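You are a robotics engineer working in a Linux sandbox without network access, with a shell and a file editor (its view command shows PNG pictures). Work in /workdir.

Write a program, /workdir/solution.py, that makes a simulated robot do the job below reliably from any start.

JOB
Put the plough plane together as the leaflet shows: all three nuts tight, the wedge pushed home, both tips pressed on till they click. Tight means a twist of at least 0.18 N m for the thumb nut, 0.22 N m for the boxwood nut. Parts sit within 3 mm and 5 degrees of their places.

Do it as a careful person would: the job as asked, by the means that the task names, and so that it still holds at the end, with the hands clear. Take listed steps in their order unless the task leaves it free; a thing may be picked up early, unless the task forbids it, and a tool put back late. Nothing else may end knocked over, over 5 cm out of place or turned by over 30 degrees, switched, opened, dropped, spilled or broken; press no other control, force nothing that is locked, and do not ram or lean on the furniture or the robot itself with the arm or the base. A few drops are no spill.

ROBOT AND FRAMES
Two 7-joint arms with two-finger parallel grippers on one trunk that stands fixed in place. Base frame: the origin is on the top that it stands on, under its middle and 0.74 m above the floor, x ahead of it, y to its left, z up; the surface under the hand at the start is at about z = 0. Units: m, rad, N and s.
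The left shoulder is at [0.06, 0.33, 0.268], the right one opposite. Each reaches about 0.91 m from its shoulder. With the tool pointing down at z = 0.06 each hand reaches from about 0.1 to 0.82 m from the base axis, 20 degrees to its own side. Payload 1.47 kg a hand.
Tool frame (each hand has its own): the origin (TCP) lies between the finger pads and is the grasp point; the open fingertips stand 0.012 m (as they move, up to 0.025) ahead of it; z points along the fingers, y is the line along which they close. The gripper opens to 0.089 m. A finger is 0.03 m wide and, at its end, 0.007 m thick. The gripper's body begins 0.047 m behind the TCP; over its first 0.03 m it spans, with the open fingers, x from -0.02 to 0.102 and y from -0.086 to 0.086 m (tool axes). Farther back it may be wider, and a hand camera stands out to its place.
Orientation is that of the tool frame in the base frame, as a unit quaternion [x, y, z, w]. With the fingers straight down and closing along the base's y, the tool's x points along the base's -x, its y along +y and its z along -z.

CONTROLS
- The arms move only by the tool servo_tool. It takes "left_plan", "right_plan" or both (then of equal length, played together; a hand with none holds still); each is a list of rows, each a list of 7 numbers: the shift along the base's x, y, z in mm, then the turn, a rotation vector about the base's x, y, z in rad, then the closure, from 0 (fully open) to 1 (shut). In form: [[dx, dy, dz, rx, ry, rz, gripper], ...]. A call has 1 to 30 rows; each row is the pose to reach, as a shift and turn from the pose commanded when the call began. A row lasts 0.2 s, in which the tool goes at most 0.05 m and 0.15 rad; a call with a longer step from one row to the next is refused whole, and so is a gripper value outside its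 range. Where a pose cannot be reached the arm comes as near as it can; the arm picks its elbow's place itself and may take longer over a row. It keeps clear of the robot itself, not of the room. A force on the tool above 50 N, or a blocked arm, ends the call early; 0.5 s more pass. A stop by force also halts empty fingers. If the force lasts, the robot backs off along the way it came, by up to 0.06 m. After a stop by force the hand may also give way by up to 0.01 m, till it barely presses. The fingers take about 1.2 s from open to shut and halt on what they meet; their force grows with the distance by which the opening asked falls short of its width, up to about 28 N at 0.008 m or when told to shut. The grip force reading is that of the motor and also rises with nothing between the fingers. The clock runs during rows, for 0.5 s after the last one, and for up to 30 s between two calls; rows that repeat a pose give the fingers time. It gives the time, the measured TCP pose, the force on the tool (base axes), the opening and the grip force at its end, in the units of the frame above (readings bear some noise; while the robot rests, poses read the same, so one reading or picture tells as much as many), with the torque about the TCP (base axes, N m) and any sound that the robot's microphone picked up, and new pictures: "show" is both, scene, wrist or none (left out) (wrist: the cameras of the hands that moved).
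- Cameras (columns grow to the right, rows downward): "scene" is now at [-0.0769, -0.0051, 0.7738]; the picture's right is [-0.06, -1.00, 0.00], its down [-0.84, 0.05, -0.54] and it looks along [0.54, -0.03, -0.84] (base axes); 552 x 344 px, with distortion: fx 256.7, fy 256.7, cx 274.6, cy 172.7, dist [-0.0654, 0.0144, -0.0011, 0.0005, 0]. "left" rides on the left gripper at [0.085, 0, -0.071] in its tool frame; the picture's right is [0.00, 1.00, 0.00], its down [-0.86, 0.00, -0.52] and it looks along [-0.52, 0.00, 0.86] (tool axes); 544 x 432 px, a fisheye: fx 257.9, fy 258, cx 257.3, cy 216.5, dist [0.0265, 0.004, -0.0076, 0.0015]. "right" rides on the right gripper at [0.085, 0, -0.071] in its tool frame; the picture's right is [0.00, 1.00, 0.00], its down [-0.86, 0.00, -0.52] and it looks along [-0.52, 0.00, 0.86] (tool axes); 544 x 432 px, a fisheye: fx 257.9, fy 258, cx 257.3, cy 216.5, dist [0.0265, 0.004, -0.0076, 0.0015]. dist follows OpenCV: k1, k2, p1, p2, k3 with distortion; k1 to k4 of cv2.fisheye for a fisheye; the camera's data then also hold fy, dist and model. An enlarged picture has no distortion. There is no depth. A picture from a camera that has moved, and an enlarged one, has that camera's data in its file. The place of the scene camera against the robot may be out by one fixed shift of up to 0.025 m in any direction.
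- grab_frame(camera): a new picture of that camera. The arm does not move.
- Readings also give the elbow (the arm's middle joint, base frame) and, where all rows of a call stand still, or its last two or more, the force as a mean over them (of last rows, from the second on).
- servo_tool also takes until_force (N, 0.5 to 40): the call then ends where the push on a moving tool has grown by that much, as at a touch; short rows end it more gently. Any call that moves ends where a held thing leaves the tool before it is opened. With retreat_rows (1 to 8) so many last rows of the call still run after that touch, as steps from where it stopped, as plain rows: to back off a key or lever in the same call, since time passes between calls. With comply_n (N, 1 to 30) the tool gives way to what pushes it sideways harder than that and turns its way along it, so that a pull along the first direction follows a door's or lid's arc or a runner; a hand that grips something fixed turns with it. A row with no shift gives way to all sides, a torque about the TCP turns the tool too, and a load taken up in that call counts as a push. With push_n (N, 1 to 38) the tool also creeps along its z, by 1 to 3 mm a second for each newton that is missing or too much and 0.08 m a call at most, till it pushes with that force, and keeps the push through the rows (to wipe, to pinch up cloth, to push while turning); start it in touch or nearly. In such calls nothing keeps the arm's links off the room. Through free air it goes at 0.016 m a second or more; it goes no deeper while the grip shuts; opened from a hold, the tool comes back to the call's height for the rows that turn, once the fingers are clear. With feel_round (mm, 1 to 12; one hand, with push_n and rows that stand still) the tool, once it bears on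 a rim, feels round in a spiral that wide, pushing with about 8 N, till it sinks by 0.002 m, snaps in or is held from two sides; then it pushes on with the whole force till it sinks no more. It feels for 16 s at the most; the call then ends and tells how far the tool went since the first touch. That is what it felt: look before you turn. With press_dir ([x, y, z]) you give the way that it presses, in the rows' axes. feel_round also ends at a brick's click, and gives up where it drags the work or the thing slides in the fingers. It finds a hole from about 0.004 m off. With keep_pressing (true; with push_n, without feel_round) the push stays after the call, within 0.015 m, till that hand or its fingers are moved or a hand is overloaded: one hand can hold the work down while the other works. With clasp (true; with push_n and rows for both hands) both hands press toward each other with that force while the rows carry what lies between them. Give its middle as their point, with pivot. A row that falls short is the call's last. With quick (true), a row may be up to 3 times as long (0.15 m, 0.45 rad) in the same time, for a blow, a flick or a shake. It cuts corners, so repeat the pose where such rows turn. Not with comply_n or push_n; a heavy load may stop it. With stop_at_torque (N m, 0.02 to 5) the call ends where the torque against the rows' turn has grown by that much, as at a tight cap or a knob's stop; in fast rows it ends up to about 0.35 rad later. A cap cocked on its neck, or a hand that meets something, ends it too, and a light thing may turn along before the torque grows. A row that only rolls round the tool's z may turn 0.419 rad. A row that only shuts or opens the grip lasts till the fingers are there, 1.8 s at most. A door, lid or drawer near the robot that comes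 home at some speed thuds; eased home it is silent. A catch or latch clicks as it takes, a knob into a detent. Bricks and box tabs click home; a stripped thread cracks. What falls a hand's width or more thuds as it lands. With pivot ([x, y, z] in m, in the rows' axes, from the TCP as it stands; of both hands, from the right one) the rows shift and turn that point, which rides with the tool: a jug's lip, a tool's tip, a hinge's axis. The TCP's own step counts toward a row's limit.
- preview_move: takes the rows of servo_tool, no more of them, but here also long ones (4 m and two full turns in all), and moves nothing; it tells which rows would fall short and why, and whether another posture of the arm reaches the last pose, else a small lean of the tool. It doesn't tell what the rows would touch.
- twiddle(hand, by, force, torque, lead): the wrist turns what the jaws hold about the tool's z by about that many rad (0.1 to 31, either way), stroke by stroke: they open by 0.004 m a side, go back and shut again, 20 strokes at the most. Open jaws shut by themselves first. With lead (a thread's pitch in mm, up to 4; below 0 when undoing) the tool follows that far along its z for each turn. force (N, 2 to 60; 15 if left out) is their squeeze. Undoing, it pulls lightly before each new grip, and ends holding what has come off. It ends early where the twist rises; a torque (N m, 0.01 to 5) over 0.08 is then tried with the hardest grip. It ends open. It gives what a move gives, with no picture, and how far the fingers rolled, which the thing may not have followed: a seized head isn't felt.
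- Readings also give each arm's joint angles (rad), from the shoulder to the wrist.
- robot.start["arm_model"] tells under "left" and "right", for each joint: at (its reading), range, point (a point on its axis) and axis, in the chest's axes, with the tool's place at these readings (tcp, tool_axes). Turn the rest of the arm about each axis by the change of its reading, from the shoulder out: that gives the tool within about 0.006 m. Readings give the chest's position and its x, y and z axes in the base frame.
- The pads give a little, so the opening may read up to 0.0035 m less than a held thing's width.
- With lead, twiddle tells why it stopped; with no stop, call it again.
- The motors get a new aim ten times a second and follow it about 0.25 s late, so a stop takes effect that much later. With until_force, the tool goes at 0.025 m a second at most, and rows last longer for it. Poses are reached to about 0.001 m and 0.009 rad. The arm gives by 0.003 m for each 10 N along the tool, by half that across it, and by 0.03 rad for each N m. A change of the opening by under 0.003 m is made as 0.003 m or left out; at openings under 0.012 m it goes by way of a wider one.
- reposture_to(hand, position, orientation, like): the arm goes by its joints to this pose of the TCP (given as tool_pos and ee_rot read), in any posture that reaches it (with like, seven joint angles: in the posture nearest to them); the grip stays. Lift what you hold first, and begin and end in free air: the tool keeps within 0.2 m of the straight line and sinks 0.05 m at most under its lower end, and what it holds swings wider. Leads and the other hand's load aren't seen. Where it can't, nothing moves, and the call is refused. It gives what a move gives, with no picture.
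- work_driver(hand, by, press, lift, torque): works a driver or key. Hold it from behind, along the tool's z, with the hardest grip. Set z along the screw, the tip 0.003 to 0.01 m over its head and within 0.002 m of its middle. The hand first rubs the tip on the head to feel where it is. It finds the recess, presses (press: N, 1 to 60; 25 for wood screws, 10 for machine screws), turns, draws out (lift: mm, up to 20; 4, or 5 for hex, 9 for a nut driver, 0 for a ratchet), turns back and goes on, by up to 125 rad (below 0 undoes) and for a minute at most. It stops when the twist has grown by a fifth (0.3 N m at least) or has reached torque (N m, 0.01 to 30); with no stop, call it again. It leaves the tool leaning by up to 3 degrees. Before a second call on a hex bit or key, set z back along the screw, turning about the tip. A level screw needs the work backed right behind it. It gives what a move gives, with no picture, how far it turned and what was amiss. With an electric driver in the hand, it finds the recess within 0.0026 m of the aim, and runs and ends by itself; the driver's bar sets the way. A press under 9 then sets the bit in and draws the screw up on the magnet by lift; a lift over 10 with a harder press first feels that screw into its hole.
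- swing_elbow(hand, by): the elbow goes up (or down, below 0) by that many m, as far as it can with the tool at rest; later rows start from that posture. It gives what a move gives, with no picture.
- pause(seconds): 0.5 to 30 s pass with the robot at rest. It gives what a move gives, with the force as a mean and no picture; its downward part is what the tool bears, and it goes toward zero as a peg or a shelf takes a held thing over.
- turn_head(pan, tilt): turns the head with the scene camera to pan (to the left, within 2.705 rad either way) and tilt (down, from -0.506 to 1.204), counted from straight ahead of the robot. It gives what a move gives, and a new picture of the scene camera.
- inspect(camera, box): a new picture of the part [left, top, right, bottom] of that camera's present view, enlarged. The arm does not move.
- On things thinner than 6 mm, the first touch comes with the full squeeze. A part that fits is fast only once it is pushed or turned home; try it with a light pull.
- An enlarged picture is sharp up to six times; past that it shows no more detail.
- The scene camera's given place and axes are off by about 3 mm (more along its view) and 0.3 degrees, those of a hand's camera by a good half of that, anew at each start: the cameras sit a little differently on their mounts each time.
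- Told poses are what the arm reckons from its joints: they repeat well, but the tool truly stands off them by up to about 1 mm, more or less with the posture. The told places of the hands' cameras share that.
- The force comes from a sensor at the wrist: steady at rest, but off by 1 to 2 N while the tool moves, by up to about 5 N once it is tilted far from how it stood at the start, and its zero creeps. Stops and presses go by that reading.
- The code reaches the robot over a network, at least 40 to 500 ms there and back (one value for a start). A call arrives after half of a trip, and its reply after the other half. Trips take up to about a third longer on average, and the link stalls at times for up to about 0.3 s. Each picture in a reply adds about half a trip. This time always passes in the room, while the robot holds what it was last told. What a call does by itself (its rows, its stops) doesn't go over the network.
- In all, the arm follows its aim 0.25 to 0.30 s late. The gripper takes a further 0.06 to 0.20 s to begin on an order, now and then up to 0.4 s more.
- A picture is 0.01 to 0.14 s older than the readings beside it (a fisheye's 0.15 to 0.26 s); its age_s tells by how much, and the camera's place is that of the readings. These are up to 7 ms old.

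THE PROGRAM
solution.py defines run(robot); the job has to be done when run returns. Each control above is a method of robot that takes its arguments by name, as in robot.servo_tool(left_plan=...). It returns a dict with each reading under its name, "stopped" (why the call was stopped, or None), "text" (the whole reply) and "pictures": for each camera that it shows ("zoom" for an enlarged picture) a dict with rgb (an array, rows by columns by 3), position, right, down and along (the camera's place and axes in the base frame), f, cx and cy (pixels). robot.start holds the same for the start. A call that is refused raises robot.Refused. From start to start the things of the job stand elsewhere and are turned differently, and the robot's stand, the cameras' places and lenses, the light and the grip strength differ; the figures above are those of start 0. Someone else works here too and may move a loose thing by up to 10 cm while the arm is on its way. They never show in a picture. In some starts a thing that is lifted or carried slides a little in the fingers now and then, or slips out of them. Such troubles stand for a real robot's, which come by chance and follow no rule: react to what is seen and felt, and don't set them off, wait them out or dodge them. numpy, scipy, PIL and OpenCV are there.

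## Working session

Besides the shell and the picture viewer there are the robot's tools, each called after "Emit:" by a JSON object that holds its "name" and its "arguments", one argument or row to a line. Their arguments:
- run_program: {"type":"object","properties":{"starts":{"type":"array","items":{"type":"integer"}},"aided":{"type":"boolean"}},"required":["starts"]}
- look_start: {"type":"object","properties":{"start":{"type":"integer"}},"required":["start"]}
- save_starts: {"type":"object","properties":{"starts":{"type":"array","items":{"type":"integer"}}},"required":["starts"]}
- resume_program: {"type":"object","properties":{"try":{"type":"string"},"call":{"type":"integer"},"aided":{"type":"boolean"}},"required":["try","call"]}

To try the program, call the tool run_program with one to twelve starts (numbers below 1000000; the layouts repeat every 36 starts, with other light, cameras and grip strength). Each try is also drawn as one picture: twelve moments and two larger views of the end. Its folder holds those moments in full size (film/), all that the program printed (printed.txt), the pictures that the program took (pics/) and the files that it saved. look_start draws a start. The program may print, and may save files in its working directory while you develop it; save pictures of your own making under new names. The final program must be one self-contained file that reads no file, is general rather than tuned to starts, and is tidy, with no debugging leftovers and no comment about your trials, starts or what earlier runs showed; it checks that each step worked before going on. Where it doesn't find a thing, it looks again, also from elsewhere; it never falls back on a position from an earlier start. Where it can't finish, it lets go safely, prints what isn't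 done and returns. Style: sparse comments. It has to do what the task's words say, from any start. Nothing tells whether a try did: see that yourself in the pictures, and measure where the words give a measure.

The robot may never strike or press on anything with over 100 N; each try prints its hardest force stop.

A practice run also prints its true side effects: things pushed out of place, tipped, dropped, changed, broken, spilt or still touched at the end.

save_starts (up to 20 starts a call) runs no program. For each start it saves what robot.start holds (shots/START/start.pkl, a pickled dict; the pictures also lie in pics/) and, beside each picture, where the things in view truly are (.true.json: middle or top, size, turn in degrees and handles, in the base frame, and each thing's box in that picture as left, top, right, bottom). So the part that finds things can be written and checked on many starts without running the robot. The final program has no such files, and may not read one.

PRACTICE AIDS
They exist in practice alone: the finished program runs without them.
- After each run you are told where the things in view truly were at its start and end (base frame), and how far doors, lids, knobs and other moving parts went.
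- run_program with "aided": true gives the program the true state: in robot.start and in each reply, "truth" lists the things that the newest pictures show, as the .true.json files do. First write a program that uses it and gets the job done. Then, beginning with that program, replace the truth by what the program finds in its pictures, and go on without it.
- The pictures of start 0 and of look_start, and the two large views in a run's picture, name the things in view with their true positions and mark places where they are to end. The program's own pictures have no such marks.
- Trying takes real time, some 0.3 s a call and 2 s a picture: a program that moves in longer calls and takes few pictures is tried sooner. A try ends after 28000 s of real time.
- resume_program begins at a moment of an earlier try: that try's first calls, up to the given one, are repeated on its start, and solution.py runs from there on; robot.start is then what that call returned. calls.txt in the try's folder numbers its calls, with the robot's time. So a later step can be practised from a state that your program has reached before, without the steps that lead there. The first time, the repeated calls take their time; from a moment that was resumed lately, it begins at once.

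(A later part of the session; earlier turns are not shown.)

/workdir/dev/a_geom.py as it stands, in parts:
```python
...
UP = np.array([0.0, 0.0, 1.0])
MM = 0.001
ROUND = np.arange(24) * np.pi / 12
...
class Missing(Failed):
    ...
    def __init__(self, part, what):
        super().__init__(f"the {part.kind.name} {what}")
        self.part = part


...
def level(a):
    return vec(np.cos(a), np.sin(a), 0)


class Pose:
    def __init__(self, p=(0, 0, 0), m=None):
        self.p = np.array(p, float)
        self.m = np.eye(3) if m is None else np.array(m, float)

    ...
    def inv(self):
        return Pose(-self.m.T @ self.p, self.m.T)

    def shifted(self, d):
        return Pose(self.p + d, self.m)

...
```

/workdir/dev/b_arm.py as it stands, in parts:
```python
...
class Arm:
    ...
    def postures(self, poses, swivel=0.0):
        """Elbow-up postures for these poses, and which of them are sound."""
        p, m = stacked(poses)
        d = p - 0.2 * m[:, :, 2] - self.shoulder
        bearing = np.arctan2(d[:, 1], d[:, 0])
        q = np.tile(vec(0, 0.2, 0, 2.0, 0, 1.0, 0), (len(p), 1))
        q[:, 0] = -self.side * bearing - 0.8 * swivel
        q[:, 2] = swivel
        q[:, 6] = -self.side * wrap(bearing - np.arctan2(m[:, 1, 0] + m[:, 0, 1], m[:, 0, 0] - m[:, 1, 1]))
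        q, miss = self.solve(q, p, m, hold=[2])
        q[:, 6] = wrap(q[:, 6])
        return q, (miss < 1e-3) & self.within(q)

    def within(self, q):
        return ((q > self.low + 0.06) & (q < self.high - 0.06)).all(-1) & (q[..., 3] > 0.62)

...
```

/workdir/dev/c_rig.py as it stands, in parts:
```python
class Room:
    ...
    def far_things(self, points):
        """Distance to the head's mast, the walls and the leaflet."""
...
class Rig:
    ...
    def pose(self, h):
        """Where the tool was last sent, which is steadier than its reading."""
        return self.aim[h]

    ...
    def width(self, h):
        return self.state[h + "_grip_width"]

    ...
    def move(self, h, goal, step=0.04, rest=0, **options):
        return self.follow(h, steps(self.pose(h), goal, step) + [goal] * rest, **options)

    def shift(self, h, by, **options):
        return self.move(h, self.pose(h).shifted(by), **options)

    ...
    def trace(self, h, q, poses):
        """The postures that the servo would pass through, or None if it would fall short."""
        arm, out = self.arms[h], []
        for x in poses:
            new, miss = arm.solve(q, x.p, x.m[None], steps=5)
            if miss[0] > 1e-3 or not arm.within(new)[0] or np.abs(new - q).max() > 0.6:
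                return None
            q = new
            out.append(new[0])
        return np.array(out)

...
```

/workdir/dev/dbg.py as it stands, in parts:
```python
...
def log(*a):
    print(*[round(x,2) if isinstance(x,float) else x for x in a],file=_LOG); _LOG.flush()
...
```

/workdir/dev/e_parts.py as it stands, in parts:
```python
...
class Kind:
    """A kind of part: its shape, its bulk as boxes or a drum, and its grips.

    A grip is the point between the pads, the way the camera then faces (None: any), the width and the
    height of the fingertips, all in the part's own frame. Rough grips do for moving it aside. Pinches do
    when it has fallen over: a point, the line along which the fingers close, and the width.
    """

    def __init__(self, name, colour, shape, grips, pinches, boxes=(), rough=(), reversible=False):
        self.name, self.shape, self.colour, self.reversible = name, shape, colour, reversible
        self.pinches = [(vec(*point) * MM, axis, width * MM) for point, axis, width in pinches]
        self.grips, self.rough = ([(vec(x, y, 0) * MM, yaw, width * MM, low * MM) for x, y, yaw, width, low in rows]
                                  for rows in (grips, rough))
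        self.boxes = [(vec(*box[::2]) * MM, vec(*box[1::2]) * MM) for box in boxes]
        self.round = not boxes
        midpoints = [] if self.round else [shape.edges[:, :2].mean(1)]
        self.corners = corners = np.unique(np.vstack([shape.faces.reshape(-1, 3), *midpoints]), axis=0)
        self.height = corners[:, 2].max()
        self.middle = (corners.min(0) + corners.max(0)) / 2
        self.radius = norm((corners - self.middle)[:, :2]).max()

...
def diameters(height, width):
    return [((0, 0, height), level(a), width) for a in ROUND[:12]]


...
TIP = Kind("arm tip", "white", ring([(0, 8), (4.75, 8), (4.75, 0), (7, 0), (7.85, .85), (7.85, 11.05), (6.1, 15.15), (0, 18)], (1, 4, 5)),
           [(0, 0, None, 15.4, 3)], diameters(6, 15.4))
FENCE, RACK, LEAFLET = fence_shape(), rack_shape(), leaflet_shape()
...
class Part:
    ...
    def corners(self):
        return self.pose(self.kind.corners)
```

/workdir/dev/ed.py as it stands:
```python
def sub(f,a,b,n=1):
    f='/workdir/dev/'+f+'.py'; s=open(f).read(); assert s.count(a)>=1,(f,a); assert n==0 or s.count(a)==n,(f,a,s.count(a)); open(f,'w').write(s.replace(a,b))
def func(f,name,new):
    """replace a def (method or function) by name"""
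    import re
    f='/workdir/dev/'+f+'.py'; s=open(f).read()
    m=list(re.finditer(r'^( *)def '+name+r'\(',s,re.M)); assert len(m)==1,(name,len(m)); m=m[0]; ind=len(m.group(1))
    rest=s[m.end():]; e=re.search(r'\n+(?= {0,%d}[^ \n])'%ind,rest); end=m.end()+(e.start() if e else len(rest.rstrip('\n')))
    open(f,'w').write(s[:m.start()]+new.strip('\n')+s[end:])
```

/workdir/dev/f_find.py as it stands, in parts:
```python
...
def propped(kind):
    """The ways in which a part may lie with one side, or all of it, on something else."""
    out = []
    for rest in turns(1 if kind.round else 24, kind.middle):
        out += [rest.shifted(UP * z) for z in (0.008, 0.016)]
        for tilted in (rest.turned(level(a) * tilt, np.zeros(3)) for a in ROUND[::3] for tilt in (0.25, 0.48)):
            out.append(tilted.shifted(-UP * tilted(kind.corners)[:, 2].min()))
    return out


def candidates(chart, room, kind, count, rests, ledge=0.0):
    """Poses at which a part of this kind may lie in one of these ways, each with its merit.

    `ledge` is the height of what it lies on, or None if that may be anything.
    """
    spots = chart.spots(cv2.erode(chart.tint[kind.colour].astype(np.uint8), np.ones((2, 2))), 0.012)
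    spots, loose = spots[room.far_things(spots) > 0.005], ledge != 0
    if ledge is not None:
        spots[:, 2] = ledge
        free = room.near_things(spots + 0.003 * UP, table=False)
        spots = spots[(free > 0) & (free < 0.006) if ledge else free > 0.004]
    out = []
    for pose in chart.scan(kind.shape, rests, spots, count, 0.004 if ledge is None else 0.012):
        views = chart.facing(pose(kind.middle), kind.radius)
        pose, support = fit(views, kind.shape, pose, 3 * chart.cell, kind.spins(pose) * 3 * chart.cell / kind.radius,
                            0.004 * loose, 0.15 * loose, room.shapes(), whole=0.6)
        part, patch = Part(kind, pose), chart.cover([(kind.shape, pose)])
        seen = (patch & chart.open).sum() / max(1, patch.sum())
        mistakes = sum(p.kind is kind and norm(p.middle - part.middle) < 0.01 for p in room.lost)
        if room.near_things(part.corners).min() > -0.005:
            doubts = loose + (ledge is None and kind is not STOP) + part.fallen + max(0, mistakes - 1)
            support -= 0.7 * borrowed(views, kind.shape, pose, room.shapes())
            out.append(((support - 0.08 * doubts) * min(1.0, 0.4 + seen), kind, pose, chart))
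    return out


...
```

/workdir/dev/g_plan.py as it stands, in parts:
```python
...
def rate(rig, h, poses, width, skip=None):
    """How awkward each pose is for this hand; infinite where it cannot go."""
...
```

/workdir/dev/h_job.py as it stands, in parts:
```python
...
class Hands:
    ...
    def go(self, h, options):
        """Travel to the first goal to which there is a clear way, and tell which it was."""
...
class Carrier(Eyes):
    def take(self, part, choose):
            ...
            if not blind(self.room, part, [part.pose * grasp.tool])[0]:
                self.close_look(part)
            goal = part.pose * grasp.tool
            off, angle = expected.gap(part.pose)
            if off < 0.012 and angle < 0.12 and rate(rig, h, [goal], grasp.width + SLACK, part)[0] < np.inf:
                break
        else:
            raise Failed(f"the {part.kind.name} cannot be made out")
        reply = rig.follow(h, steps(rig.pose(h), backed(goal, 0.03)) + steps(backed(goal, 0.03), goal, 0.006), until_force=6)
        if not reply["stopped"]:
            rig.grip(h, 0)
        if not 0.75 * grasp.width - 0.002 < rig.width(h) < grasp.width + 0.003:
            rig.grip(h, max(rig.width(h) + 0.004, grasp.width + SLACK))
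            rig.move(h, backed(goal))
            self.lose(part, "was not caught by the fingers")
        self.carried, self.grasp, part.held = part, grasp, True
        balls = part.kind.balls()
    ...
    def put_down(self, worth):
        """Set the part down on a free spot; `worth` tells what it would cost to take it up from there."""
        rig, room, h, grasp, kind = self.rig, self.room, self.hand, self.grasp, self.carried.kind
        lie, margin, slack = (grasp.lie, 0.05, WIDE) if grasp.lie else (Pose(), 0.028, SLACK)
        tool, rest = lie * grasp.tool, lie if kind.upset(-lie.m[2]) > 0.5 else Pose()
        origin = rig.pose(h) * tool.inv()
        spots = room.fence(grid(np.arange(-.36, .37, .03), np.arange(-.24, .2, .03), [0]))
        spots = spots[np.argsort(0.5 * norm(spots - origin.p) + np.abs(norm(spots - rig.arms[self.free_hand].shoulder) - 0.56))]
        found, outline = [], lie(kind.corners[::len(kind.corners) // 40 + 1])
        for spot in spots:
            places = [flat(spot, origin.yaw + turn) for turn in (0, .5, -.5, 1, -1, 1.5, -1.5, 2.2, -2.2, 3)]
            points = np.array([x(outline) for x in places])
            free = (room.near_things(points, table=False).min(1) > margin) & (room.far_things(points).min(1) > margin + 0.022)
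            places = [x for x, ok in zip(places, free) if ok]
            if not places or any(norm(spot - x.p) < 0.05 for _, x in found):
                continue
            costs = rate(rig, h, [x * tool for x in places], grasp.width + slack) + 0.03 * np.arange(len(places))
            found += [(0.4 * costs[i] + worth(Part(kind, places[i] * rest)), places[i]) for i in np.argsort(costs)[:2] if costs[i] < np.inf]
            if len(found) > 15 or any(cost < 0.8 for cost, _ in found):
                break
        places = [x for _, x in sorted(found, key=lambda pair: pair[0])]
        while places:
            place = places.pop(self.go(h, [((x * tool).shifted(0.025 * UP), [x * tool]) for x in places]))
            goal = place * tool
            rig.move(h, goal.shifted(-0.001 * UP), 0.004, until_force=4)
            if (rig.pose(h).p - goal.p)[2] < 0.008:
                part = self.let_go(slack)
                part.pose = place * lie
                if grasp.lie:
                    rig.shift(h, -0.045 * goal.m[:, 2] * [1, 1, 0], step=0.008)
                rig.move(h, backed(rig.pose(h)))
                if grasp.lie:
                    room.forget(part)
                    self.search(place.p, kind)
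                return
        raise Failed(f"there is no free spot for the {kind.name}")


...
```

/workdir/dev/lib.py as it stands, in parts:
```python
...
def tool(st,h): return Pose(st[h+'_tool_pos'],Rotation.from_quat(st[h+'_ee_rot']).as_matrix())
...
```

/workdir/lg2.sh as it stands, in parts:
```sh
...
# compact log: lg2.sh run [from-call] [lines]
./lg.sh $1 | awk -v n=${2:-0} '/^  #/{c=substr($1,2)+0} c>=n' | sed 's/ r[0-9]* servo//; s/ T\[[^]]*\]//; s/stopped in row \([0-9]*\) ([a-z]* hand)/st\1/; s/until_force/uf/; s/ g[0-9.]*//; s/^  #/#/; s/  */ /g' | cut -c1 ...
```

View /tmp/m.jpg

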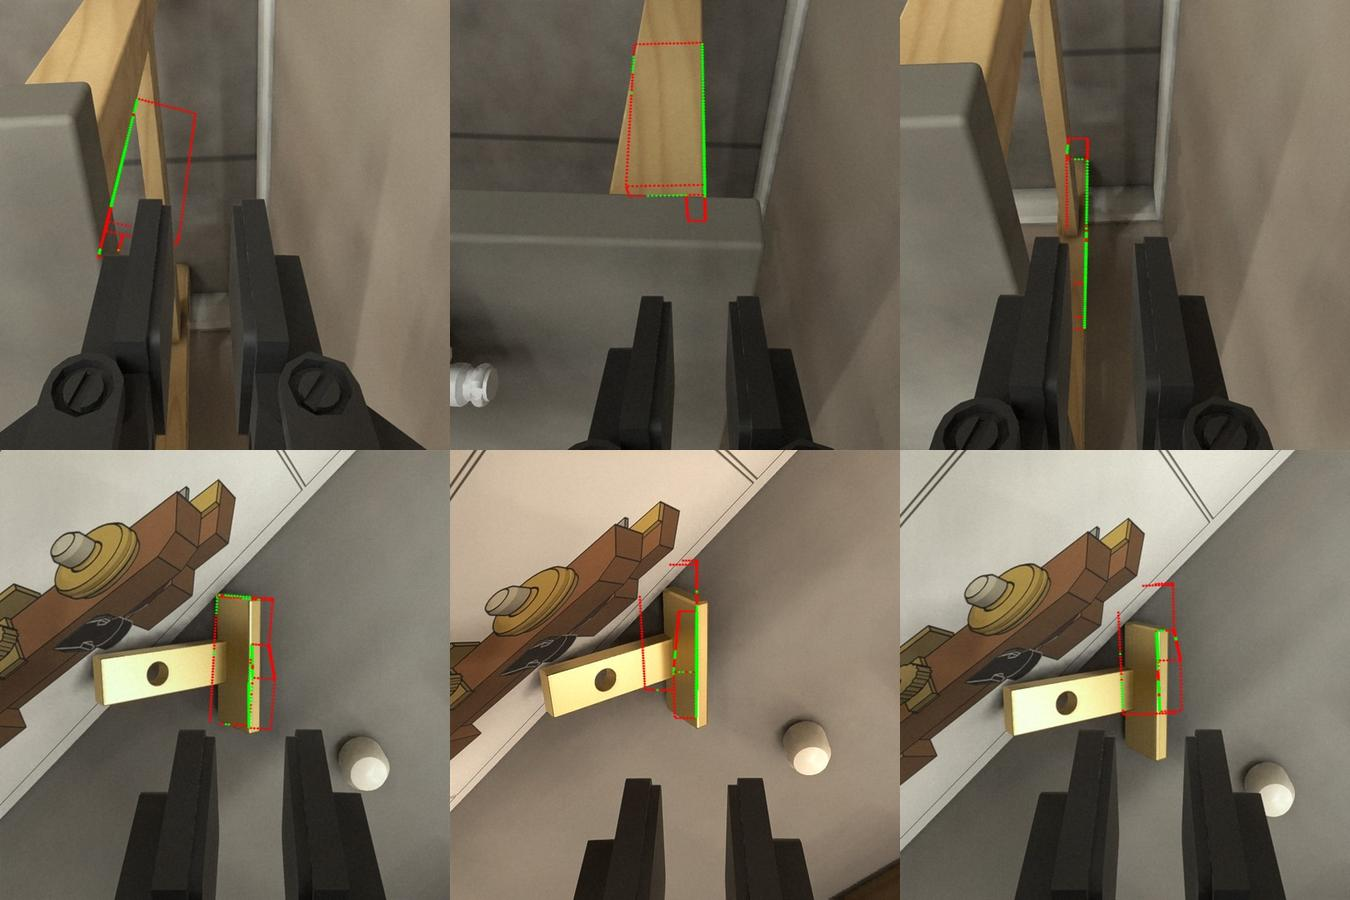

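```bash
cd /workdir && cat > lg3.sh <<'E'
#!/bin/bash
# story without calls: lg3.sh run [pattern to start from] [lines]
grep -v "^ *lie\|^  #\|z-free\|^target\|^lift\|^checkpoint" $1/log.txt | sed -n "/${2:-DROP}/,\$p" | sed 's/^noticed.*; missing/noticed missing/; s/np.float64//g; s/  */ /g' | uniq -c | sed 's/^ *1 //' | cut -c1-${C:-170} | head -${3:-60}
E
chmod +x lg3.sh; ./lg3.sh runs/041_start186 "DROP at . *0.41" 70; echo; ./lg3.sh runs/041_start187 "DROP at .* 0.12 -0.05" 30
```

```text
DROP at [ 0.41 -0.06 0.15] fence frame [0.09 0.02 0.15]
 TRUTH new arm tip [ 370.00 -265.00 13.00] yaw 167.0 tilt 136
 TRUTH new arm tip [ 374.00 -255.00 9.00] yaw 159.0 tilt 180
FAILED the part slipped out of the fingers ['set_tip:2118', '_bring:2335', 'bring:1871', 'go:1470', 'travel:1039', '_follow:2326', 'grip:866', 'servo:841', 'check_hold:84
noticed missing []
== pick arm tip [ 0.37 -0.26 0.00] []
FAILED the arm tip lies where no hand can get at it ['pick:1819', 'lose:1580']
noticed missing []
== pick arm tip [ 0.38 -0.26 -0.00] []
FAILED the arm tip lies where no hand can get at it ['pick:1819', 'lose:1580']
noticed missing []
== pick arm tip [ 0.38 -0.26 -0.00] []
FAILED the arm tip lies where no hand can get at it ['pick:1819', 'lose:1580']
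noticed missing []
== pick arm tip [ 0.38 -0.26 -0.00] []
FAILED the arm tip lies where no hand can get at it ['pick:1819', 'lose:1580']
noticed missing []
== pick arm tip [ 0.38 -0.26 -0.00] []
FAILED the arm tip lies where no hand can get at it ['pick:1819', 'lose:1580']
noticed missing []
== pick arm tip [ 0.38 -0.26 -0.00] []
FAILED the arm tip lies where no hand can get at it ['pick:1819', 'lose:1580']
noticed missing []
== pick arm tip [ 0.37 -0.25 0.02] [((0.65), 'left', (0, 0)), ((0.72), 'left', (0.15, 0))]
look arm tip [ 0.83 -4.65 0.80] 90.43 0.63 tilt 154.92 [arm t truth-seen [ 0.45 -5.21 0.84] tilt 180]
look arm tip [ -1.24 -4.80 -16.32] -3.52 0.68 tilt 0.0 [arm t truth-seen [ 1.66 3.40 -0.00] tilt 180]
FAILED no hand can get at the arm tip ['pick:1820', 'take:1632']
== pick arm tip [ 0.37 -0.26 0.00] []
FAILED the arm tip lies where no hand can get at it ['pick:1819', 'lose:1580']
noticed missing []
== pick arm tip [ 0.37 -0.25 0.02] [((0.64), 'left', (0, 0)), ((0.71), 'left', (0.15, 0))]
look arm tip [ 5.65 -5.61 -16.32] 0.06 0.57 tilt 0.0 [arm t truth-seen [-3.59 -0.55 -0.00] tilt 180]
look arm tip [-1.22 1.45 -0.00] -0.0 0.65 tilt 0.0 [arm t truth-seen [-2.37 -1.99 -0.00] tilt 180]
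 TRUTH new arm tip [317.00 -96.00 33.00] yaw -173.0 tilt 180
 TRUTH new arm tip [318.00 -97.00 9.00] yaw -173.0 tilt 180
== pick arm tip [ 0.32 -0.09 -0.00] [((0.15), 'left', (0, 0)), ((0.16), 'left', (0, 0))]
look arm tip [-3.96 -0.11 0.00] -28.65 0.54 tilt 0.0 [arm t truth-seen [ 2.67 -3.02 -0.00] tilt 180]
look arm tip [ 5.04 -0.38 -0.00] 0.0 0.61 tilt 0.0 [arm t truth-seen [-2.36 -2.64 -0.00] tilt 180]
 TRUTH new arm tip [442.00 -37.00 145.00] yaw -83.0 tilt 180
held [-1.04 0.11 -0.00] -0.0 0.55 free [-0.28 0.04 -0.16] [ 0.21 -0.66 -0.00] 0.53
 TRUTH new arm tip [442.00 -37.00 126.00] yaw -82.0 tilt 179
 TRUTH new arm tip [442.00 -38.00 122.00] yaw -82.0 tilt 179
feel 0 in by -0.62
feel 1 in by -0.81
feel 2 in by -0.81
feel 3 in by -0.62
feel 4 in by -0.43
feel 5 in by -0.81
feel 6 in by -0.62
feel 7 in by -0.62
 TRUTH new arm tip [445.00 -40.00 126.00] yaw -83.0 tilt 179
feel 8 in by -0.81
FAILED the arm tip does not go in ['set_tip:2119', 'feel_in:1946']
 TRUTH new arm tip [445.00 -40.00 131.00] yaw -83.0 tilt 179
held [ 0.26 -0.03 -0.00] -0.0 0.55 free [-0.06 -0.09 0.15] [-1.65 -1.23 0.01] 0.55
feel 0 in by -0.62
feel 1 in by -0.81
feel 2 in by -0.81
feel 3 in by -0.81
feel 4 in by -0.81
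feel 5 in by -0.81
feel 6 in by -0.62
feel 7 in by -0.81
feel 8 in by -0.81
FAILED the arm tip does not go in ['set_tip:2119', 'feel_in:1946']
 TRUTH new arm tip [474.00 58.00 33.00] yaw 3.0 tilt 180
 TRUTH new arm tip [473.00 59.00 9.00] yaw 3.0 tilt 180
== pick arm tip [ 0.47 0.06 -0.00] [((0.21), 'left', (0, 0)), ((0.3), 'left', (0, 0))]
look arm tip [ 5.16 9.54 11.57] 77.14 0.53 tilt 113.05 [arm t truth-seen [0.70 1.49 0.95] tilt 180]
FAILED no hand can get at the arm tip ['pick:1816', 'take:1632']

DROP at [0.33 0.01 0.18] fence frame [ 0.12 -0.05 0.18]
 TRUTH new brass washer [289.00 50.00 8.00] yaw -34.0 tilt 158
 TRUTH new boxwood nut [329.00 64.00 8.00] yaw -78.0 tilt 0
FAILED the part slipped out of the fingers ['slide_on:1954', '_bring:2335', 'bring:1871', 'go:1470', 'travel:1039', '_follow:2326', 'grip:866', 'servo:841', 'check_hold:8
noticed missing []
== pick brass washer [0.29 0.05 0.01] [((0.57), 'left', (0.15, 0)), ((0.71), 'left', (0, 0.006))]
look brass washer [ 0.28 -0.52 -0.11] 2.64 0.88 tilt 22.83 [brass truth-seen [-0.56 0.50 -0.19] tilt 158]
 TRUTH new brass washer [289.00 41.00 9.00] yaw -37.0 tilt 157
FAILED the brass washer was not caught by the fingers ['pick:1820', 'take:1657', 'lose:1580']
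noticed missing []
== pick brass washer [0.29 0.04 0.01] [((0.65), 'left', (-0.25, 0)), ((0.69), 'left', (0.15, 0))]
look brass washer [-0.34 -0.06 0.56] 0.5 0.91 tilt 21.43 [brass truth-seen [-0.73 0.88 -0.87] tilt 158]
look brass washer [-0.24 0.26 -0.14] -0.03 0.83 tilt 22.42 [brass truth-seen [-0.52 0.60 -0.71] tilt 158]
 TRUTH new brass washer [295.00 31.00 7.00] yaw -29.0 tilt 163
FAILED the brass washer was not caught by the fingers ['pick:1820', 'take:1657', 'lose:1580']
noticed missing []
== pick brass washer [0.30 0.03 0.01] [((0.73), 'left', (-0.25, 0)), ((0.89), 'left', (0.3, 0))]
look brass washer [ 0.26 -0.17 -0.62] 1.39 0.87 tilt 17.0 [brass truth-seen [-1.28 1.25 -0.01] tilt 163]
 TRUTH new brass washer [295.00 19.00 7.00] yaw -30.0 tilt 163
 TRUTH new brass washer [298.00 9.00 6.00] yaw -28.0 tilt 165
FAILED the brass washer was not caught by the fingers ['pick:1820', 'take:1657', 'lose:1580']
noticed missing []
== pick brass washer [0.30 0.01 0.00] [((0.54), 'left', (0.15, 0)), ((0.55), 'left', (0, -0.006))]
look brass washer [0.41 0.44 4.33] 0.53 0.89 tilt 17.62 [brass truth-seen [-0.68 0.16 -0.24] tilt 165]
look brass washer [-0.22 -0.17 -0.21] 9.12 0.81 tilt 16.83 [brass truth-seen [-0.44 0.29 -0.03] tilt 165]
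look brass washer [0.47 0.10 0.69] 3.22 0.83 tilt 15.68 [brass truth-seen [-0.87 0.16 -0.74] tilt 165]
FAILED the brass washer was not caught by the fingers ['pick:1816', 'take:1657', 'lose:1580']
noticed missing []
== pick brass washer [0.30 0.01 0.00] [((0.53), 'left', (0.3, 0)), ((0.55), 'left', (0, -0.006))]
look brass washer [0.22 0.25 4.56] 0.13 0.91 tilt 13.71 [brass truth-seen [-0.71 -0.18 -0.50] tilt 166]
```

```bash
cd /workdir && grep -n "" runs/041_start187/log.txt | sed -n '/DROP at .* 0.12 -0.05/,$p' | grep -B6 "not caught" | grep -v " lie" | sed 's/ r[0-9]* servo//; s/ T\[[^]]*\]//; s/stopped in row \([0-9]*\) ([a-z]* hand)/st\1/; s/until_force/uf/; s/  */ /g' | cut -c1-170 | head -40; ls runs/041_start187/o*look.jpg | tr '\n' ' '
```

```text
312:look brass washer [ 0.28 -0.52 -0.11] 2.64 0.88 tilt 22.83 [brass truth-seen [-0.56 0.50 -0.19] tilt 158]
313: #188 t432.7 left_plan=6 uf=6 p[0.293,0.0493,0.0339] F[-0.4,0.3,0.0] w0.0432 g0.0
314: #189 t434.4 left_plan=1 p[0.2931,0.0495,0.0353] F[-0.6,0.6,3.3] w0.0 g19.7
315: TRUTH new brass washer [289.00 41.00 9.00] yaw -37.0 tilt 157
316: #190 t435.8 left_plan=1 p[0.2927,0.0495,0.0348] F[0.0,0.6,0.6] w0.0432 g0.0
317: #191 t436.9 left_plan=2 p[0.3011,0.0497,0.0787] F[-0.2,0.1,0.0] w0.0432 g0.0
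318:FAILED the brass washer was not caught by the fingers ['pick:1820', 'take:1657', 'lose:1580']
--
351:look brass washer [-0.24 0.26 -0.14] -0.03 0.83 tilt 22.42 [brass truth-seen [-0.52 0.60 -0.71] tilt 158]
352: #201 t466.9 left_plan=6 uf=6 p[0.2984,0.0407,0.0318] F[0.1,0.1,0.0] w0.0432 g0.1
353: #202 t468.4 left_plan=1 p[0.2994,0.0406,0.0337] F[0.0,1.1,1.3] w0.0 g20.0 st1: the held thing left the tool; the commanded pose is now the measured one
354: TRUTH new brass washer [295.00 31.00 7.00] yaw -29.0 tilt 163
355: #203 t469.9 left_plan=1 p[0.2994,0.0406,0.0336] F[-0.2,0.5,0.3] w0.044 g0.1
356: #204 t471.0 left_plan=2 p[0.3033,0.0378,0.0762] F[-0.1,0.5,-0.2] w0.044 g0.1
357:FAILED the brass washer was not caught by the fingers ['pick:1820', 'take:1657', 'lose:1580']
--
376: #212 t487.7 left_plan=7 uf=6 p[0.2914,0.0299,0.0331] F[0.0,0.2,0.2] w0.044 g0.0
377: TRUTH new brass washer [295.00 19.00 7.00] yaw -30.0 tilt 163
378: #213 t489.6 left_plan=1 p[0.2928,0.0293,0.0352] F[1.4,0.1,4.5] w0.0 g18.9
379: TRUTH new brass washer [298.00 9.00 6.00] yaw -28.0 tilt 165
380: #214 t491.5 left_plan=1 p[0.2926,0.0295,0.0351] F[-0.1,0.3,0.3] w0.044 g0.1
381: #215 t492.5 left_plan=2 p[0.2984,0.0305,0.0788] F[-0.1,0.3,0.0] w0.044 g0.0
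382:FAILED the brass washer was not caught by the fingers ['pick:1820', 'take:1657', 'lose:1580']
--
430:look brass washer [0.47 0.10 0.69] 3.22 0.83 tilt 15.68 [brass truth-seen [-0.87 0.16 -0.74] tilt 165]
431: #227 t520.1 left_plan=7 uf=6 p[0.3049,0.0092,0.0333] F[-0.1,0.1,0.2] w0.044 g0.0
432: #228 t521.7 left_plan=1 p[0.3052,0.0092,0.0338] F[-0.3,0.4,2.2] w0.0 g18.6
433: #229 t523.2 left_plan=1 p[0.3056,0.0092,0.0332] F[-0.1,0.4,0.3] w0.044 g0.0
434: #230 t524.2 left_plan=2 p[0.3075,0.0075,0.0782] F[-0.4,0.3,-0.1] w0.044 g0.0
435:FAILED the brass washer was not caught by the fingers ['pick:1816', 'take:1657', 'lose:1580']
--
470:look brass washer [ 0.21 -0.32 -0.36] -0.23 0.83 tilt 14.68 [brass truth-seen [-0.95 0.14 -0.14] tilt 166]
471: #242 t558.4 left_plan=6 uf=6 p[0.3059,0.0075,0.0329] F[0.5,0.1,0.0] w0.044 g0.0
472: TRUTH new brass washer [304.00 6.00 2.00] yaw -22.0 tilt 180
473: #243 t559.8 left_plan=1 p[0.306,0.0074,0.0328] F[0.0,-0.2,0.2] w0.0 g20.2
474: #244 t561.6 left_plan=1 p[0.306,0.0074,0.0328] F[0.1,-0.4,0.3] w0.0432 g0.0
475: #245 t562.6 left_plan=2 p[0.3085,0.0078,0.0782] F[-0.1,0.2,0.4] w0.0432 g0.1
476:FAILED the brass washer was not caught by the fingers ['pick:1816', 'take:1657', 'lose:1580']
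runs/041_start187/o020_look.jpg runs/041_start187/o033_look.jpg runs/041_start187/o040_look.jpg runs/041_start187/o053_look.jpg runs/041_start187/o066_look.jpg runs/041_start187/o079_look.jpg runs/041_start187/o092_look.jpg runs/041_start187/o108_look.jpg runs/041_start187/o119_look.jpg runs/041_start187/o134_look.jpg runs/041_start187/o174_look.jpg runs/041_start187/o187_look.jpg runs/041_start187/o198_look.jpg runs/041_start187/o200_look.jpg runs/041_start187/o211_look.jpg runs/041_start187/o222_look.jpg runs/041_start187/o224_look.jpg runs/041_start187/o226_look.jpg runs/041_start187/o238_look.jpg runs/041_start187/o241_look.jpg runs/041_start187/o252_look.jpg runs/041_start187/o264_look.jpg runs/041_start187/o277_look.jpg runs/041_start187/o312_look.jpg runs/041_start187/o350_look.jpg runs/041_start187/o369_look.jpg runs/041_start187/o385_look.jpg 
```

```bash
cd /workdir && cat dev/d_shape.py; cat /tmp/lie.py
```

```text
# ---------------------------------------------------------------- shapes and their fit to pictures

class Shape:
    """Faces that hide what lies behind them and edges that show in a picture; sizes are given in mm."""

    def __init__(self):
        self.faces, self.edges = [], []

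    def face(self, *corners):
        c = np.array(corners) * MM
        self.faces += [(c[0], a, b) for a, b in zip(c[1:], c[2:])]

    def edge(self, a, b, n1, n2, sharp=True):
        self.edges.append([np.array(a) * MM, np.array(b) * MM, unit(n1), unit(n2), np.full(3, float(sharp))])

    def prism(self, outline, z0, z1, foot=True):
        """An upright prism on an anticlockwise outline."""
        low, high = (np.c_[outline, np.full(len(outline), float(z))] for z in (z0, z1))
        sides = unit(np.cross(np.roll(low, -1, 0) - low, UP))
        for i in range(len(low)):
            k = (i + 1) % len(low)
            self.face(low[i], low[k], high[k], high[i])
            self.face(high.mean(0), high[i], high[k])
            self.face(low.mean(0), low[k], low[i])
            self.edge(high[i], high[k], sides[i], UP)
            self.edge(low[i], high[i], sides[i], sides[i - 1], sides[i] @ sides[i - 1] < 0.8)
            if foot:
                self.edge(low[i], low[k], sides[i], -UP)
        return self

    def box(self, x0, x1, y0, y1, z0, z1, foot=True):
        return self.prism([(x0, y0), (x1, y0), (x1, y1), (x0, y1)], z0, z1, foot)

    def lathe(self, profile, x=0.0, y=0.0, faint=(), n=32):
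        """A turned part; its profile of (radius, height) runs up the outside and over the top."""
        out = np.array([level(a) for a in np.arange(n) * 2 * np.pi / n])
        mid = unit(out + np.roll(out, -1, 0))
        rings = [out * r * 1.003 + [x, y, z] for r, z in profile]
        normals = [unit(mid * (z1 - z0) - UP * (r1 - r0)) for (r0, z0), (r1, z1) in zip(profile, profile[1:])]
        for j, ring in enumerate(rings):
            for i in range(n):
                k = (i + 1) % n
                if j < len(normals):
                    self.face(ring[i], ring[k], rings[j + 1][k], rings[j + 1][i])
                    if profile[j + 1][1] > profile[j][1] + 0.05:
                        self.edge(ring[i], rings[j + 1][i], normals[j][i], normals[j][i - 1], False)
                if profile[j][0] > 0:
                    self.edge(ring[i], ring[k], normals[max(j - 1, 0)][i], normals[min(j, len(normals) - 1)][i], j not in faint)
        return self

    def mark(self, points, normal):
        """A closed line on a face."""
        for a, b in zip(points, np.roll(points, -1, 0)):
            self.edge(a, b, normal, normal)
        return self

    def bore(self, x, y, top, radius):
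        for z, normal in ((top, UP), (0, -UP)):
            self.mark([level(a) * radius * 1.003 + [x, y, z] for a in np.arange(32) * np.pi / 16], normal)
        return self

    def done(self):
        self.faces, self.edges = np.array(self.faces), np.array(self.edges)
        return self

    def samples(self, eye, spacing):
        """Points and directions along the edges that can show from `eye`."""
        a, b, n1, n2, sharp = self.edges.transpose(1, 0, 2)
        view = unit(eye - (a + b) / 2)
        f1, f2 = (view * n1).sum(1), (view * n2).sum(1)
        shows = ((f1 * f2 < 0) | ((sharp[:, 0] > 0) & (np.maximum(f1, f2) > 0.1))) & (norm(b - a) > 1e-5)
        counts = np.where(shows, np.maximum(1, np.round(norm(b - a) / spacing)), 0).astype(int)
        index = np.repeat(np.arange(len(a)), counts)
        t = (np.arange(len(index)) - np.repeat(np.cumsum(counts) - counts, counts) + 0.5) / counts[index]
        self.picked = index, t  #DBG
        return a[index] + t[:, None] * (b - a)[index], unit(b - a)[index]


def hidden(eye, points, faces, slack=0.0004):
    """Which points lie behind one of the triangles."""
    a, b, c = (faces - eye).transpose(1, 0, 2)
    volume = (a * np.cross(b, c)).sum(1)
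    keep = np.abs(volume) > 1e-14
    planes = [(np.cross(u, v)[keep] / volume[keep, None]).astype(np.float32) for u, v in ((a, b), (b, c), (c, a))]
    d = points - eye
    d = (d * (1 - slack / norm(d))[:, None]).astype(np.float32)
    u, v, w = (d @ x.T for x in planes)
    return ((u >= 0) & (v >= 0) & (w >= 0) & (u + v + w > 1)).any(1)


class View:
    """A picture with its camera."""

    def __init__(self, picture, blockers=()):
        self.rgb = picture["rgb"]
        axes = Rotation.from_matrix(np.array([picture["right"], picture["down"], picture["along"]]).T).as_matrix()
        self.told = self.pose = Pose(picture["position"], axes)
        self.f = vec(picture["f"], picture.get("fy", picture["f"]))
        self.centre = vec(picture["cx"], picture["cy"])
        self.model, self.dist = picture.get("model"), picture.get("dist")
        self.blockers = list(blockers)
        self.cache = {}

    def project(self, points):
        v = self.pose.inv()(points)
        n = v[..., :2] / np.maximum(v[..., 2:], 1e-3)
        r = np.maximum(norm(n), 1e-9)[..., None]
        if self.model == "fisheye":
            a = np.arctan(r)
            n = n / r * a * (1 + sum(k * a ** (2 * i + 2) for i, k in enumerate(self.dist)))
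        elif self.model:
            r = np.minimum(r, 1.6)
            n = n * (1 + self.dist[0] * r ** 2 + self.dist[1] * r ** 4)
        return n * self.f + self.centre

    def inside(self, uv, border=2):
        height, width = self.rgb.shape[:2]
        ok = ((uv >= border) & (uv <= vec(width, height) - 1 - border)).all(-1)
        return ok & (norm(uv - self.centre) < 265) if self.model == "fisheye" else ok

    def pixel(self, point):
        """The size of a pixel at this point."""
        v = self.pose.inv()(point)
        return (norm(v) if self.model == "fisheye" else v[2]) / self.f[0]

    def gradients(self):
        if "gradients" not in self.cache:
            image = cv2.GaussianBlur(self.rgb.astype(np.float32), (0, 0), 1.1)
            grey = image.mean(2, keepdims=True)
            image = grey + 2.0 * (image - grey)
            scale = 16 * np.sqrt(cv2.GaussianBlur(grey, (0, 0), 6) + 10)[..., None]
            gx, gy = (cv2.Sobel(image, cv2.CV_32F, dx, 1 - dx, ksize=3) / scale for dx in (1, 0))
            self.cache["gradients"] = gx, gy, max(0.05, 2.5 * np.median(np.sqrt((gx ** 2 + gy ** 2).sum(2))))
        return self.cache["gradients"]


class Outline:
    """A shape's edges in one view, and where the picture has edges across them."""

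    def __init__(self, view, shape, pose, reach, others=()):
        pixel = view.pixel(pose(shape.edges[:, 0].mean(0)))
        points, along = shape.samples(pose.inv()(view.pose.p), max(0.0008, 4 * pixel))
        keep = ~hidden(pose.inv()(view.pose.p), points, shape.faces)
        points, along, self.whole = pose(points), along @ pose.m.T, keep.sum()
        uv = view.project(points)
        keep &= view.inside(uv, 4)
        for thing, place in [*others, *view.blockers]:
            if keep.any():
                keep[keep] = ~hidden(place.inv()(view.pose.p), place.inv()(points[keep]), thing.faces)
        self.picked = [x[keep] for x in shape.picked]  #DBG
        self.view, self.points, self.uv, self.pixel = view, points[keep], uv[keep], pixel
        tangent = unit(view.project(self.points + 1e-4 * along[keep]) - self.uv)
        self.normal = tangent[:, ::-1] * [1, -1]
        self.pull = np.stack([((view.project(self.points + 1e-5 * e) - self.uv) * self.normal).sum(1) / 1e-5
                              for e in np.eye(3)], 1)
        self.span = int(np.clip(1.2 * reach / pixel, 5, 150))
        offsets = np.arange(-self.span, self.span + 1)
        self.peak = self.where = np.zeros((0, len(offsets)))
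        if not keep.any():
            return
        gx, gy, floor = view.gradients()
        across = alongside = 0
        for side in (-1.5, 0, 1.5):
            at = (self.uv + side * tangent)[:, None] + offsets[:, None] * self.normal[:, None]
            x, y = (cv2.remap(g, at.astype(np.float32), None, cv2.INTER_CUBIC) for g in (gx, gy))
            across = across + x * self.normal[:, :1, None] + y * self.normal[:, 1:, None]
            alongside = alongside + x * tangent[:, :1, None] + y * tangent[:, 1:, None]
        r, stray = norm(across) / 3, norm(alongside) / 3
        before, after = np.roll(r, 1, 1), np.roll(r, -1, 1)
        top = (r > before) & (r >= after) & (r > floor) & (stray < 0.5 * r) & (np.abs(offsets) < self.span)
        self.peak = top * r / (r + 3 * floor)
        self.where = offsets + top * 0.5 * (before - after) / np.minimum(before - 2 * r + after, -1e-6)

    def jacobian(self, about):
        return np.c_[self.pull, np.cross(self.points - about, self.pull)]

    def scores(self, shifts, tolerance):
        """Edge evidence for each row of shifts (pixels along the normals)."""
        soft = ndimage.maximum_filter1d(self.peak, 2 * int(tolerance / 2) + 1, 1)
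        soft = ndimage.gaussian_filter1d(soft, max(0.6, tolerance / 2), 1)
        index = np.clip(np.rint(shifts).astype(int) + self.span, 0, 2 * self.span)
        return soft[np.arange(len(soft)), index].sum(1)

    def match(self, shift, sigma):
        """The likely offset of each edge point, and the trust in it."""
        w = self.peak * np.exp(-0.5 * ((self.where - shift[:, None]) / sigma) ** 2)
        total = w.sum(1)
        return (w * self.where).sum(1) / np.maximum(total, 1e-9), total / (total + 0.15)

    def support(self):
        return ((self.peak > 0) & (np.abs(self.where) < max(1.3, 0.00025 / self.pixel))).any(1)


def settle(outlines, jacobians, prior, start, widest):
    """Least squares on the edges, with a window that narrows; `prior` is the spread of each unknown."""
    x = np.array(start, float)
    for share in (1, 0.7, 0.5, 0.35, 0.25, 0.15, 0, 0):
        a, b = np.diag(1 / np.array(prior) ** 2), np.zeros(len(x))
        for o, jac in zip(outlines, jacobians):
            sigma = max(1.2, 0.00015 / o.pixel, share * widest / o.pixel)
            target, trust = o.match(jac @ x, sigma)
            weighted = jac.T * trust * 0.3 / max(1.0, 0.00015 / o.pixel) ** 2
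            a, b = a + weighted @ jac, b + weighted @ target
        x = np.linalg.solve(a, b)
    return x, np.linalg.inv(a)


def best_of(fits):
    return max(fits, key=lambda pair: pair[1], default=(None, 0.0))


def borrowed(views, shape, pose, others):
    """The share of a shape's edges in these pictures that run along edges of other things, and so prove nothing."""
    shared = []
    for view in views:
        own = Outline(view, shape, pose, 0.001, others)
        along = np.zeros(len(own.uv), bool)
        for thing, place in others:
            key = id(thing), place.p.tobytes()
            if key not in view.cache:
                view.cache[key] = Outline(view, thing, place, 0.001)
            other = view.cache[key]
            d = own.uv[:, None] - other.uv
            near = (np.abs((d * other.normal).sum(2)) < max(1.5, 0.0008 / own.pixel)) & (norm(d) < 4)
            along |= (near & (np.abs(own.normal @ other.normal.T) > 0.97)).any(1)
        shared += list(along & own.support())
    return np.mean(shared or 0)


def fit(views, shape, pose, reach=0.004, spin=0.0, rise=0.0, rock=0.0, others=(), axes=None, whole=0.0):
    """The pose at which the shape's edges lie on the pictures' edges, and the share of them that do.

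    The search covers `reach` sideways and `spin` in yaw; `rise` and `rock` are the spreads of height and tilt.
    At least the share `whole` of the edges counts, hidden or not.
    """
    axes = np.eye(3) if axes is None else axes
    basis = np.kron(np.eye(2), axes)
    prior = np.maximum(vec(reach, reach, rise, *np.broadcast_to(rock, 2), spin), 1e-6)
    for stage in range(3):
        outlines = [Outline(v, shape, pose, 0.002, others) for v in views]
        points = np.vstack([o.points for o in outlines])
        if len(points) < 12:
            return pose, 0.0
        about = points.mean(0) if spin else pose.p
        lever = np.sqrt((norm(points - about) ** 2).mean())
        start, cell = np.zeros(6), max(reach / 10, spin * lever / 10)
        if stage == 0:
            outlines = [Outline(v, shape, pose, 1.4 * reach + 1.5 * spin * lever, others) for v in views]
        outlines = [o for o in outlines if len(o.points)]
        jacobians = [o.jacobian(about) @ basis for o in outlines]
        if stage == 0:
            side = np.linspace(-reach, reach, 2 * int(round(reach / cell)) + 1)
            turns = np.linspace(-spin, spin, 2 * int(round(spin * lever / cell)) + 1)
            tries = np.insert(grid(side, side, turns), [2, 2, 2], 0, 1)
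            start = tries[np.argmax(sum(o.scores(tries @ j.T, cell / o.pixel) for o, j in zip(outlines, jacobians)))]
        x, _ = settle(outlines, jacobians, prior, start, (1.5 * cell, 0.0005, 0.0003)[stage])
        x = basis @ x
        pose = pose.turned(x[3:], about).shifted(x[:3])
    outlines = [Outline(v, shape, pose, 0.001, others) for v in views]
    support = np.concatenate([o.support() for o in outlines])
    return pose, support.sum() / max(len(support), whole * outlines[0].whole) if len(support) >= 12 else 0.0
"""replay the close looks of runs with every kind counted as mislaid"""
PIECES=('a_geom','b_arm','d_shape','e_parts','c_rig','f_find','g_plan','h_job')
exec(open('/workdir/dev/lib.py').read())
import os,re
def room_of(v):
    R=Room(); R.fence,R.rack,R.leaflet=v.room
    for k,p,held,fitted in v.parts: R.parts.append(Part(k,p)); R.parts[-1].held,R.parts[-1].fitted=held,fitted
    return R
ALL='-a' in sys.argv; IM=[]
for r in [x for x in sys.argv[1:] if x[0]!='-']:
    names=re.findall(r'^look (\D+?) \[',open(r+'/log.txt').read(),re.M)
    for o,name in zip(sorted(glob.glob(r+'/o*_look.jpg')),names):
        f=o.replace('/o','/v').replace('_look.jpg','.pkl'); v=loadv(f); R=room_of(v); T=pickle.load(open(f,'rb'))['truth']
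        c=vec(*v.rgb.shape[1::-1])/2
        part=min((p for p in R.parts if p.kind.name==name and not p.fitted),key=lambda p:norm(v.project(p.middle)-c)); kind=part.kind
        if '-n' not in sys.argv: R.lost=[part]
        if '-s' in sys.argv and kind is not STOP: continue
        job=Eyes.__new__(Eyes); job.room=R; t=time.time()
        pose,s0=fit([v],kind.shape,part.pose,.011,.12*kind.spins(part.pose),others=R.shapes(part))
        po,s=job.lie_of(part,v,pose); a=np.degrees(np.arccos(np.clip(po.m[2,2],-1,1)))
        T=[x for x in T if name in x['name']]; tt=min(T,key=lambda x:norm(vec(*x['centre'])-po(kind.middle))) if T else None
        e=norm(vec(*tt['centre'])-po(kind.middle))/MM if tt else -1; ta=tt['tilt'] if tt else 0
        da=min(abs(a-ta),abs(180-a-ta) if kind.reversible else 999)
        if ALL or da>8 or e>4 or s<.5:
            print(f[5:],name,f'fit {s0:.2f} lie {s:.2f} tilt {a:.0f} true {ta} err {e:.1f} cpu {time.time()-t:.1f}','BAD'*bool((da>8 or e>4) and s>=.45),flush=True); IM.append(draw(v,[(kind.shape,po,R.shapes(part))]))
if IM: mont(IM[:30],'/tmp/m.jpg',6,300)
```

```bash
cd /workdir && python3 - <<'E'
exec(open('/workdir/dev/ed.py').read())
sub('e_parts',"def __init__(self, name, colour, shape, grips, pinches, boxes=(), rough=(), reversible=False):","def __init__(self, name, colour, shape, grips, pinches, boxes=(), rough=(), reversible=False, blunt=0.0):")
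sub('e_parts',"""        midpoints = [] if self.round else [shape.edges[:, :2].mean(1)]
        self.corners = corners = np.unique(np.vstack([shape.faces.reshape(-1, 3), *midpoints]), axis=0)
        self.height = corners[:, 2].max()
""","""        self.height = shape.faces[..., 2].max()
        brim = [blunt * MM * level(a) + self.height * UP for a in ROUND if blunt]
        midpoints = [] if self.round else shape.edges[:, :2].mean(1)
        self.corners = corners = np.unique(np.vstack([shape.faces.reshape(-1, 3), *midpoints, *brim]), axis=0)
""")
sub('e_parts',"[(0, 0, None, 15.4, 3)], diameters(6, 15.4))","[(0, 0, None, 15.4, 3)], diameters(7, 15.4), blunt=7)")
sub('e_parts',"""    when it has fallen over: a point, the line along which the fingers close, and the width.
""","""    when it has fallen over: a point, the line along which the fingers close, and the width. `blunt` is the
    radius on which a part with a domed top can stand on its head.
""")
func('b_arm','within','''
    def leeway(self, q):
        """How far the joints are from their limits, and the elbow from being too straight."""
        return np.minimum(np.minimum(q - self.low, self.high - q).min(-1) - 0.06, q[..., 3] - 0.62)
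''')
sub('b_arm',"(miss < 1e-3) & self.within(q)","(miss < 1e-3) & (self.leeway(q) > 0)")
sub('c_rig',"not arm.within(new)[0] or","arm.leeway(new) < min(0, 1.2 * arm.leeway(q)) or")
sub('f_find',"for tilt in (0.25, 0.48))","for tilt in (0.25, 0.48, 0.68))")
sub('f_find',"spots, loose = spots[room.far_things(spots) > 0.005], ledge != 0","spots, loose = spots[(room.far_things(spots) > 0.005) & (spots[:, 0] > -0.03) & (np.abs(spots[:, 1]) < 0.6)], ledge != 0")
sub('h_job',"""            place = places.pop(self.go(h, [((x * tool).shifted(0.025 * UP), [x * tool]) for x in places]))
            goal = place * tool
""","""            place = places.pop(self.go(h, [((x * tool).shifted(0.025 * UP), [x * tool, aside(x * tool)]) for x in places]))
            goal = place * tool
""")
sub('h_job',"""                    rig.shift(h, -0.045 * goal.m[:, 2] * [1, 1, 0], step=0.008)
""","""                    rig.move(h, aside(rig.pose(h)), 0.008)
""")
sub('h_job',"""        origin = rig.pose(h) * tool.inv()
        spots = room""","""        origin = rig.pose(h) * tool.inv()

        def aside(pose):
            return pose.shifted(-0.045 * bool(grasp.lie) * pose.m[:, 2] * [1, 1, 0])

        spots = room""")
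sub('h_job',"""            costs = rate(rig, h, [x * tool for x in places], grasp.width + slack) + 0.03 * np.arange(len(places))
""","""            costs = np.maximum(*(rate(rig, h, [move(x * tool) for x in places], grasp.width + slack) for move in (aside, backed)))
            costs = np.maximum(costs, rate(rig, h, [x * tool for x in places], grasp.width + slack)) + 0.03 * np.arange(len(places))
""") if False else None
E
grep -n "within" dev/*.py /tmp/nw.py | cut -c1-120; cat dev/ed.py
```

```text
/tmp/nw.py:16:    print(f,h,'q',q,'within',arm.within(q),'clear',rig.clearance(h,q),'way',rig.way_clearance(h,*stacked([
def sub(f,a,b,n=1):
    f='/workdir/dev/'+f+'.py'; s=open(f).read(); assert s.count(a)>=1,(f,a); assert n==0 or s.count(a)==n,(f,a,s.count(a)); open(f,'w').write(s.replace(a,b))
def func(f,name,new):
    """replace a def (method or function) by name"""
    import re
    f='/workdir/dev/'+f+'.py'; s=open(f).read()
    m=list(re.finditer(r'^( *)def '+name+r'\(',s,re.M)); assert len(m)==1,(name,len(m)); m=m[0]; ind=len(m.group(1))
    rest=s[m.end():]; e=re.search(r'\n+(?= {0,%d}[^ \n])'%ind,rest); end=m.end()+(e.start() if e else len(rest.rstrip('\n')))
    open(f,'w').write(s[:m.start()]+new.strip('\n')+s[end:])
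```

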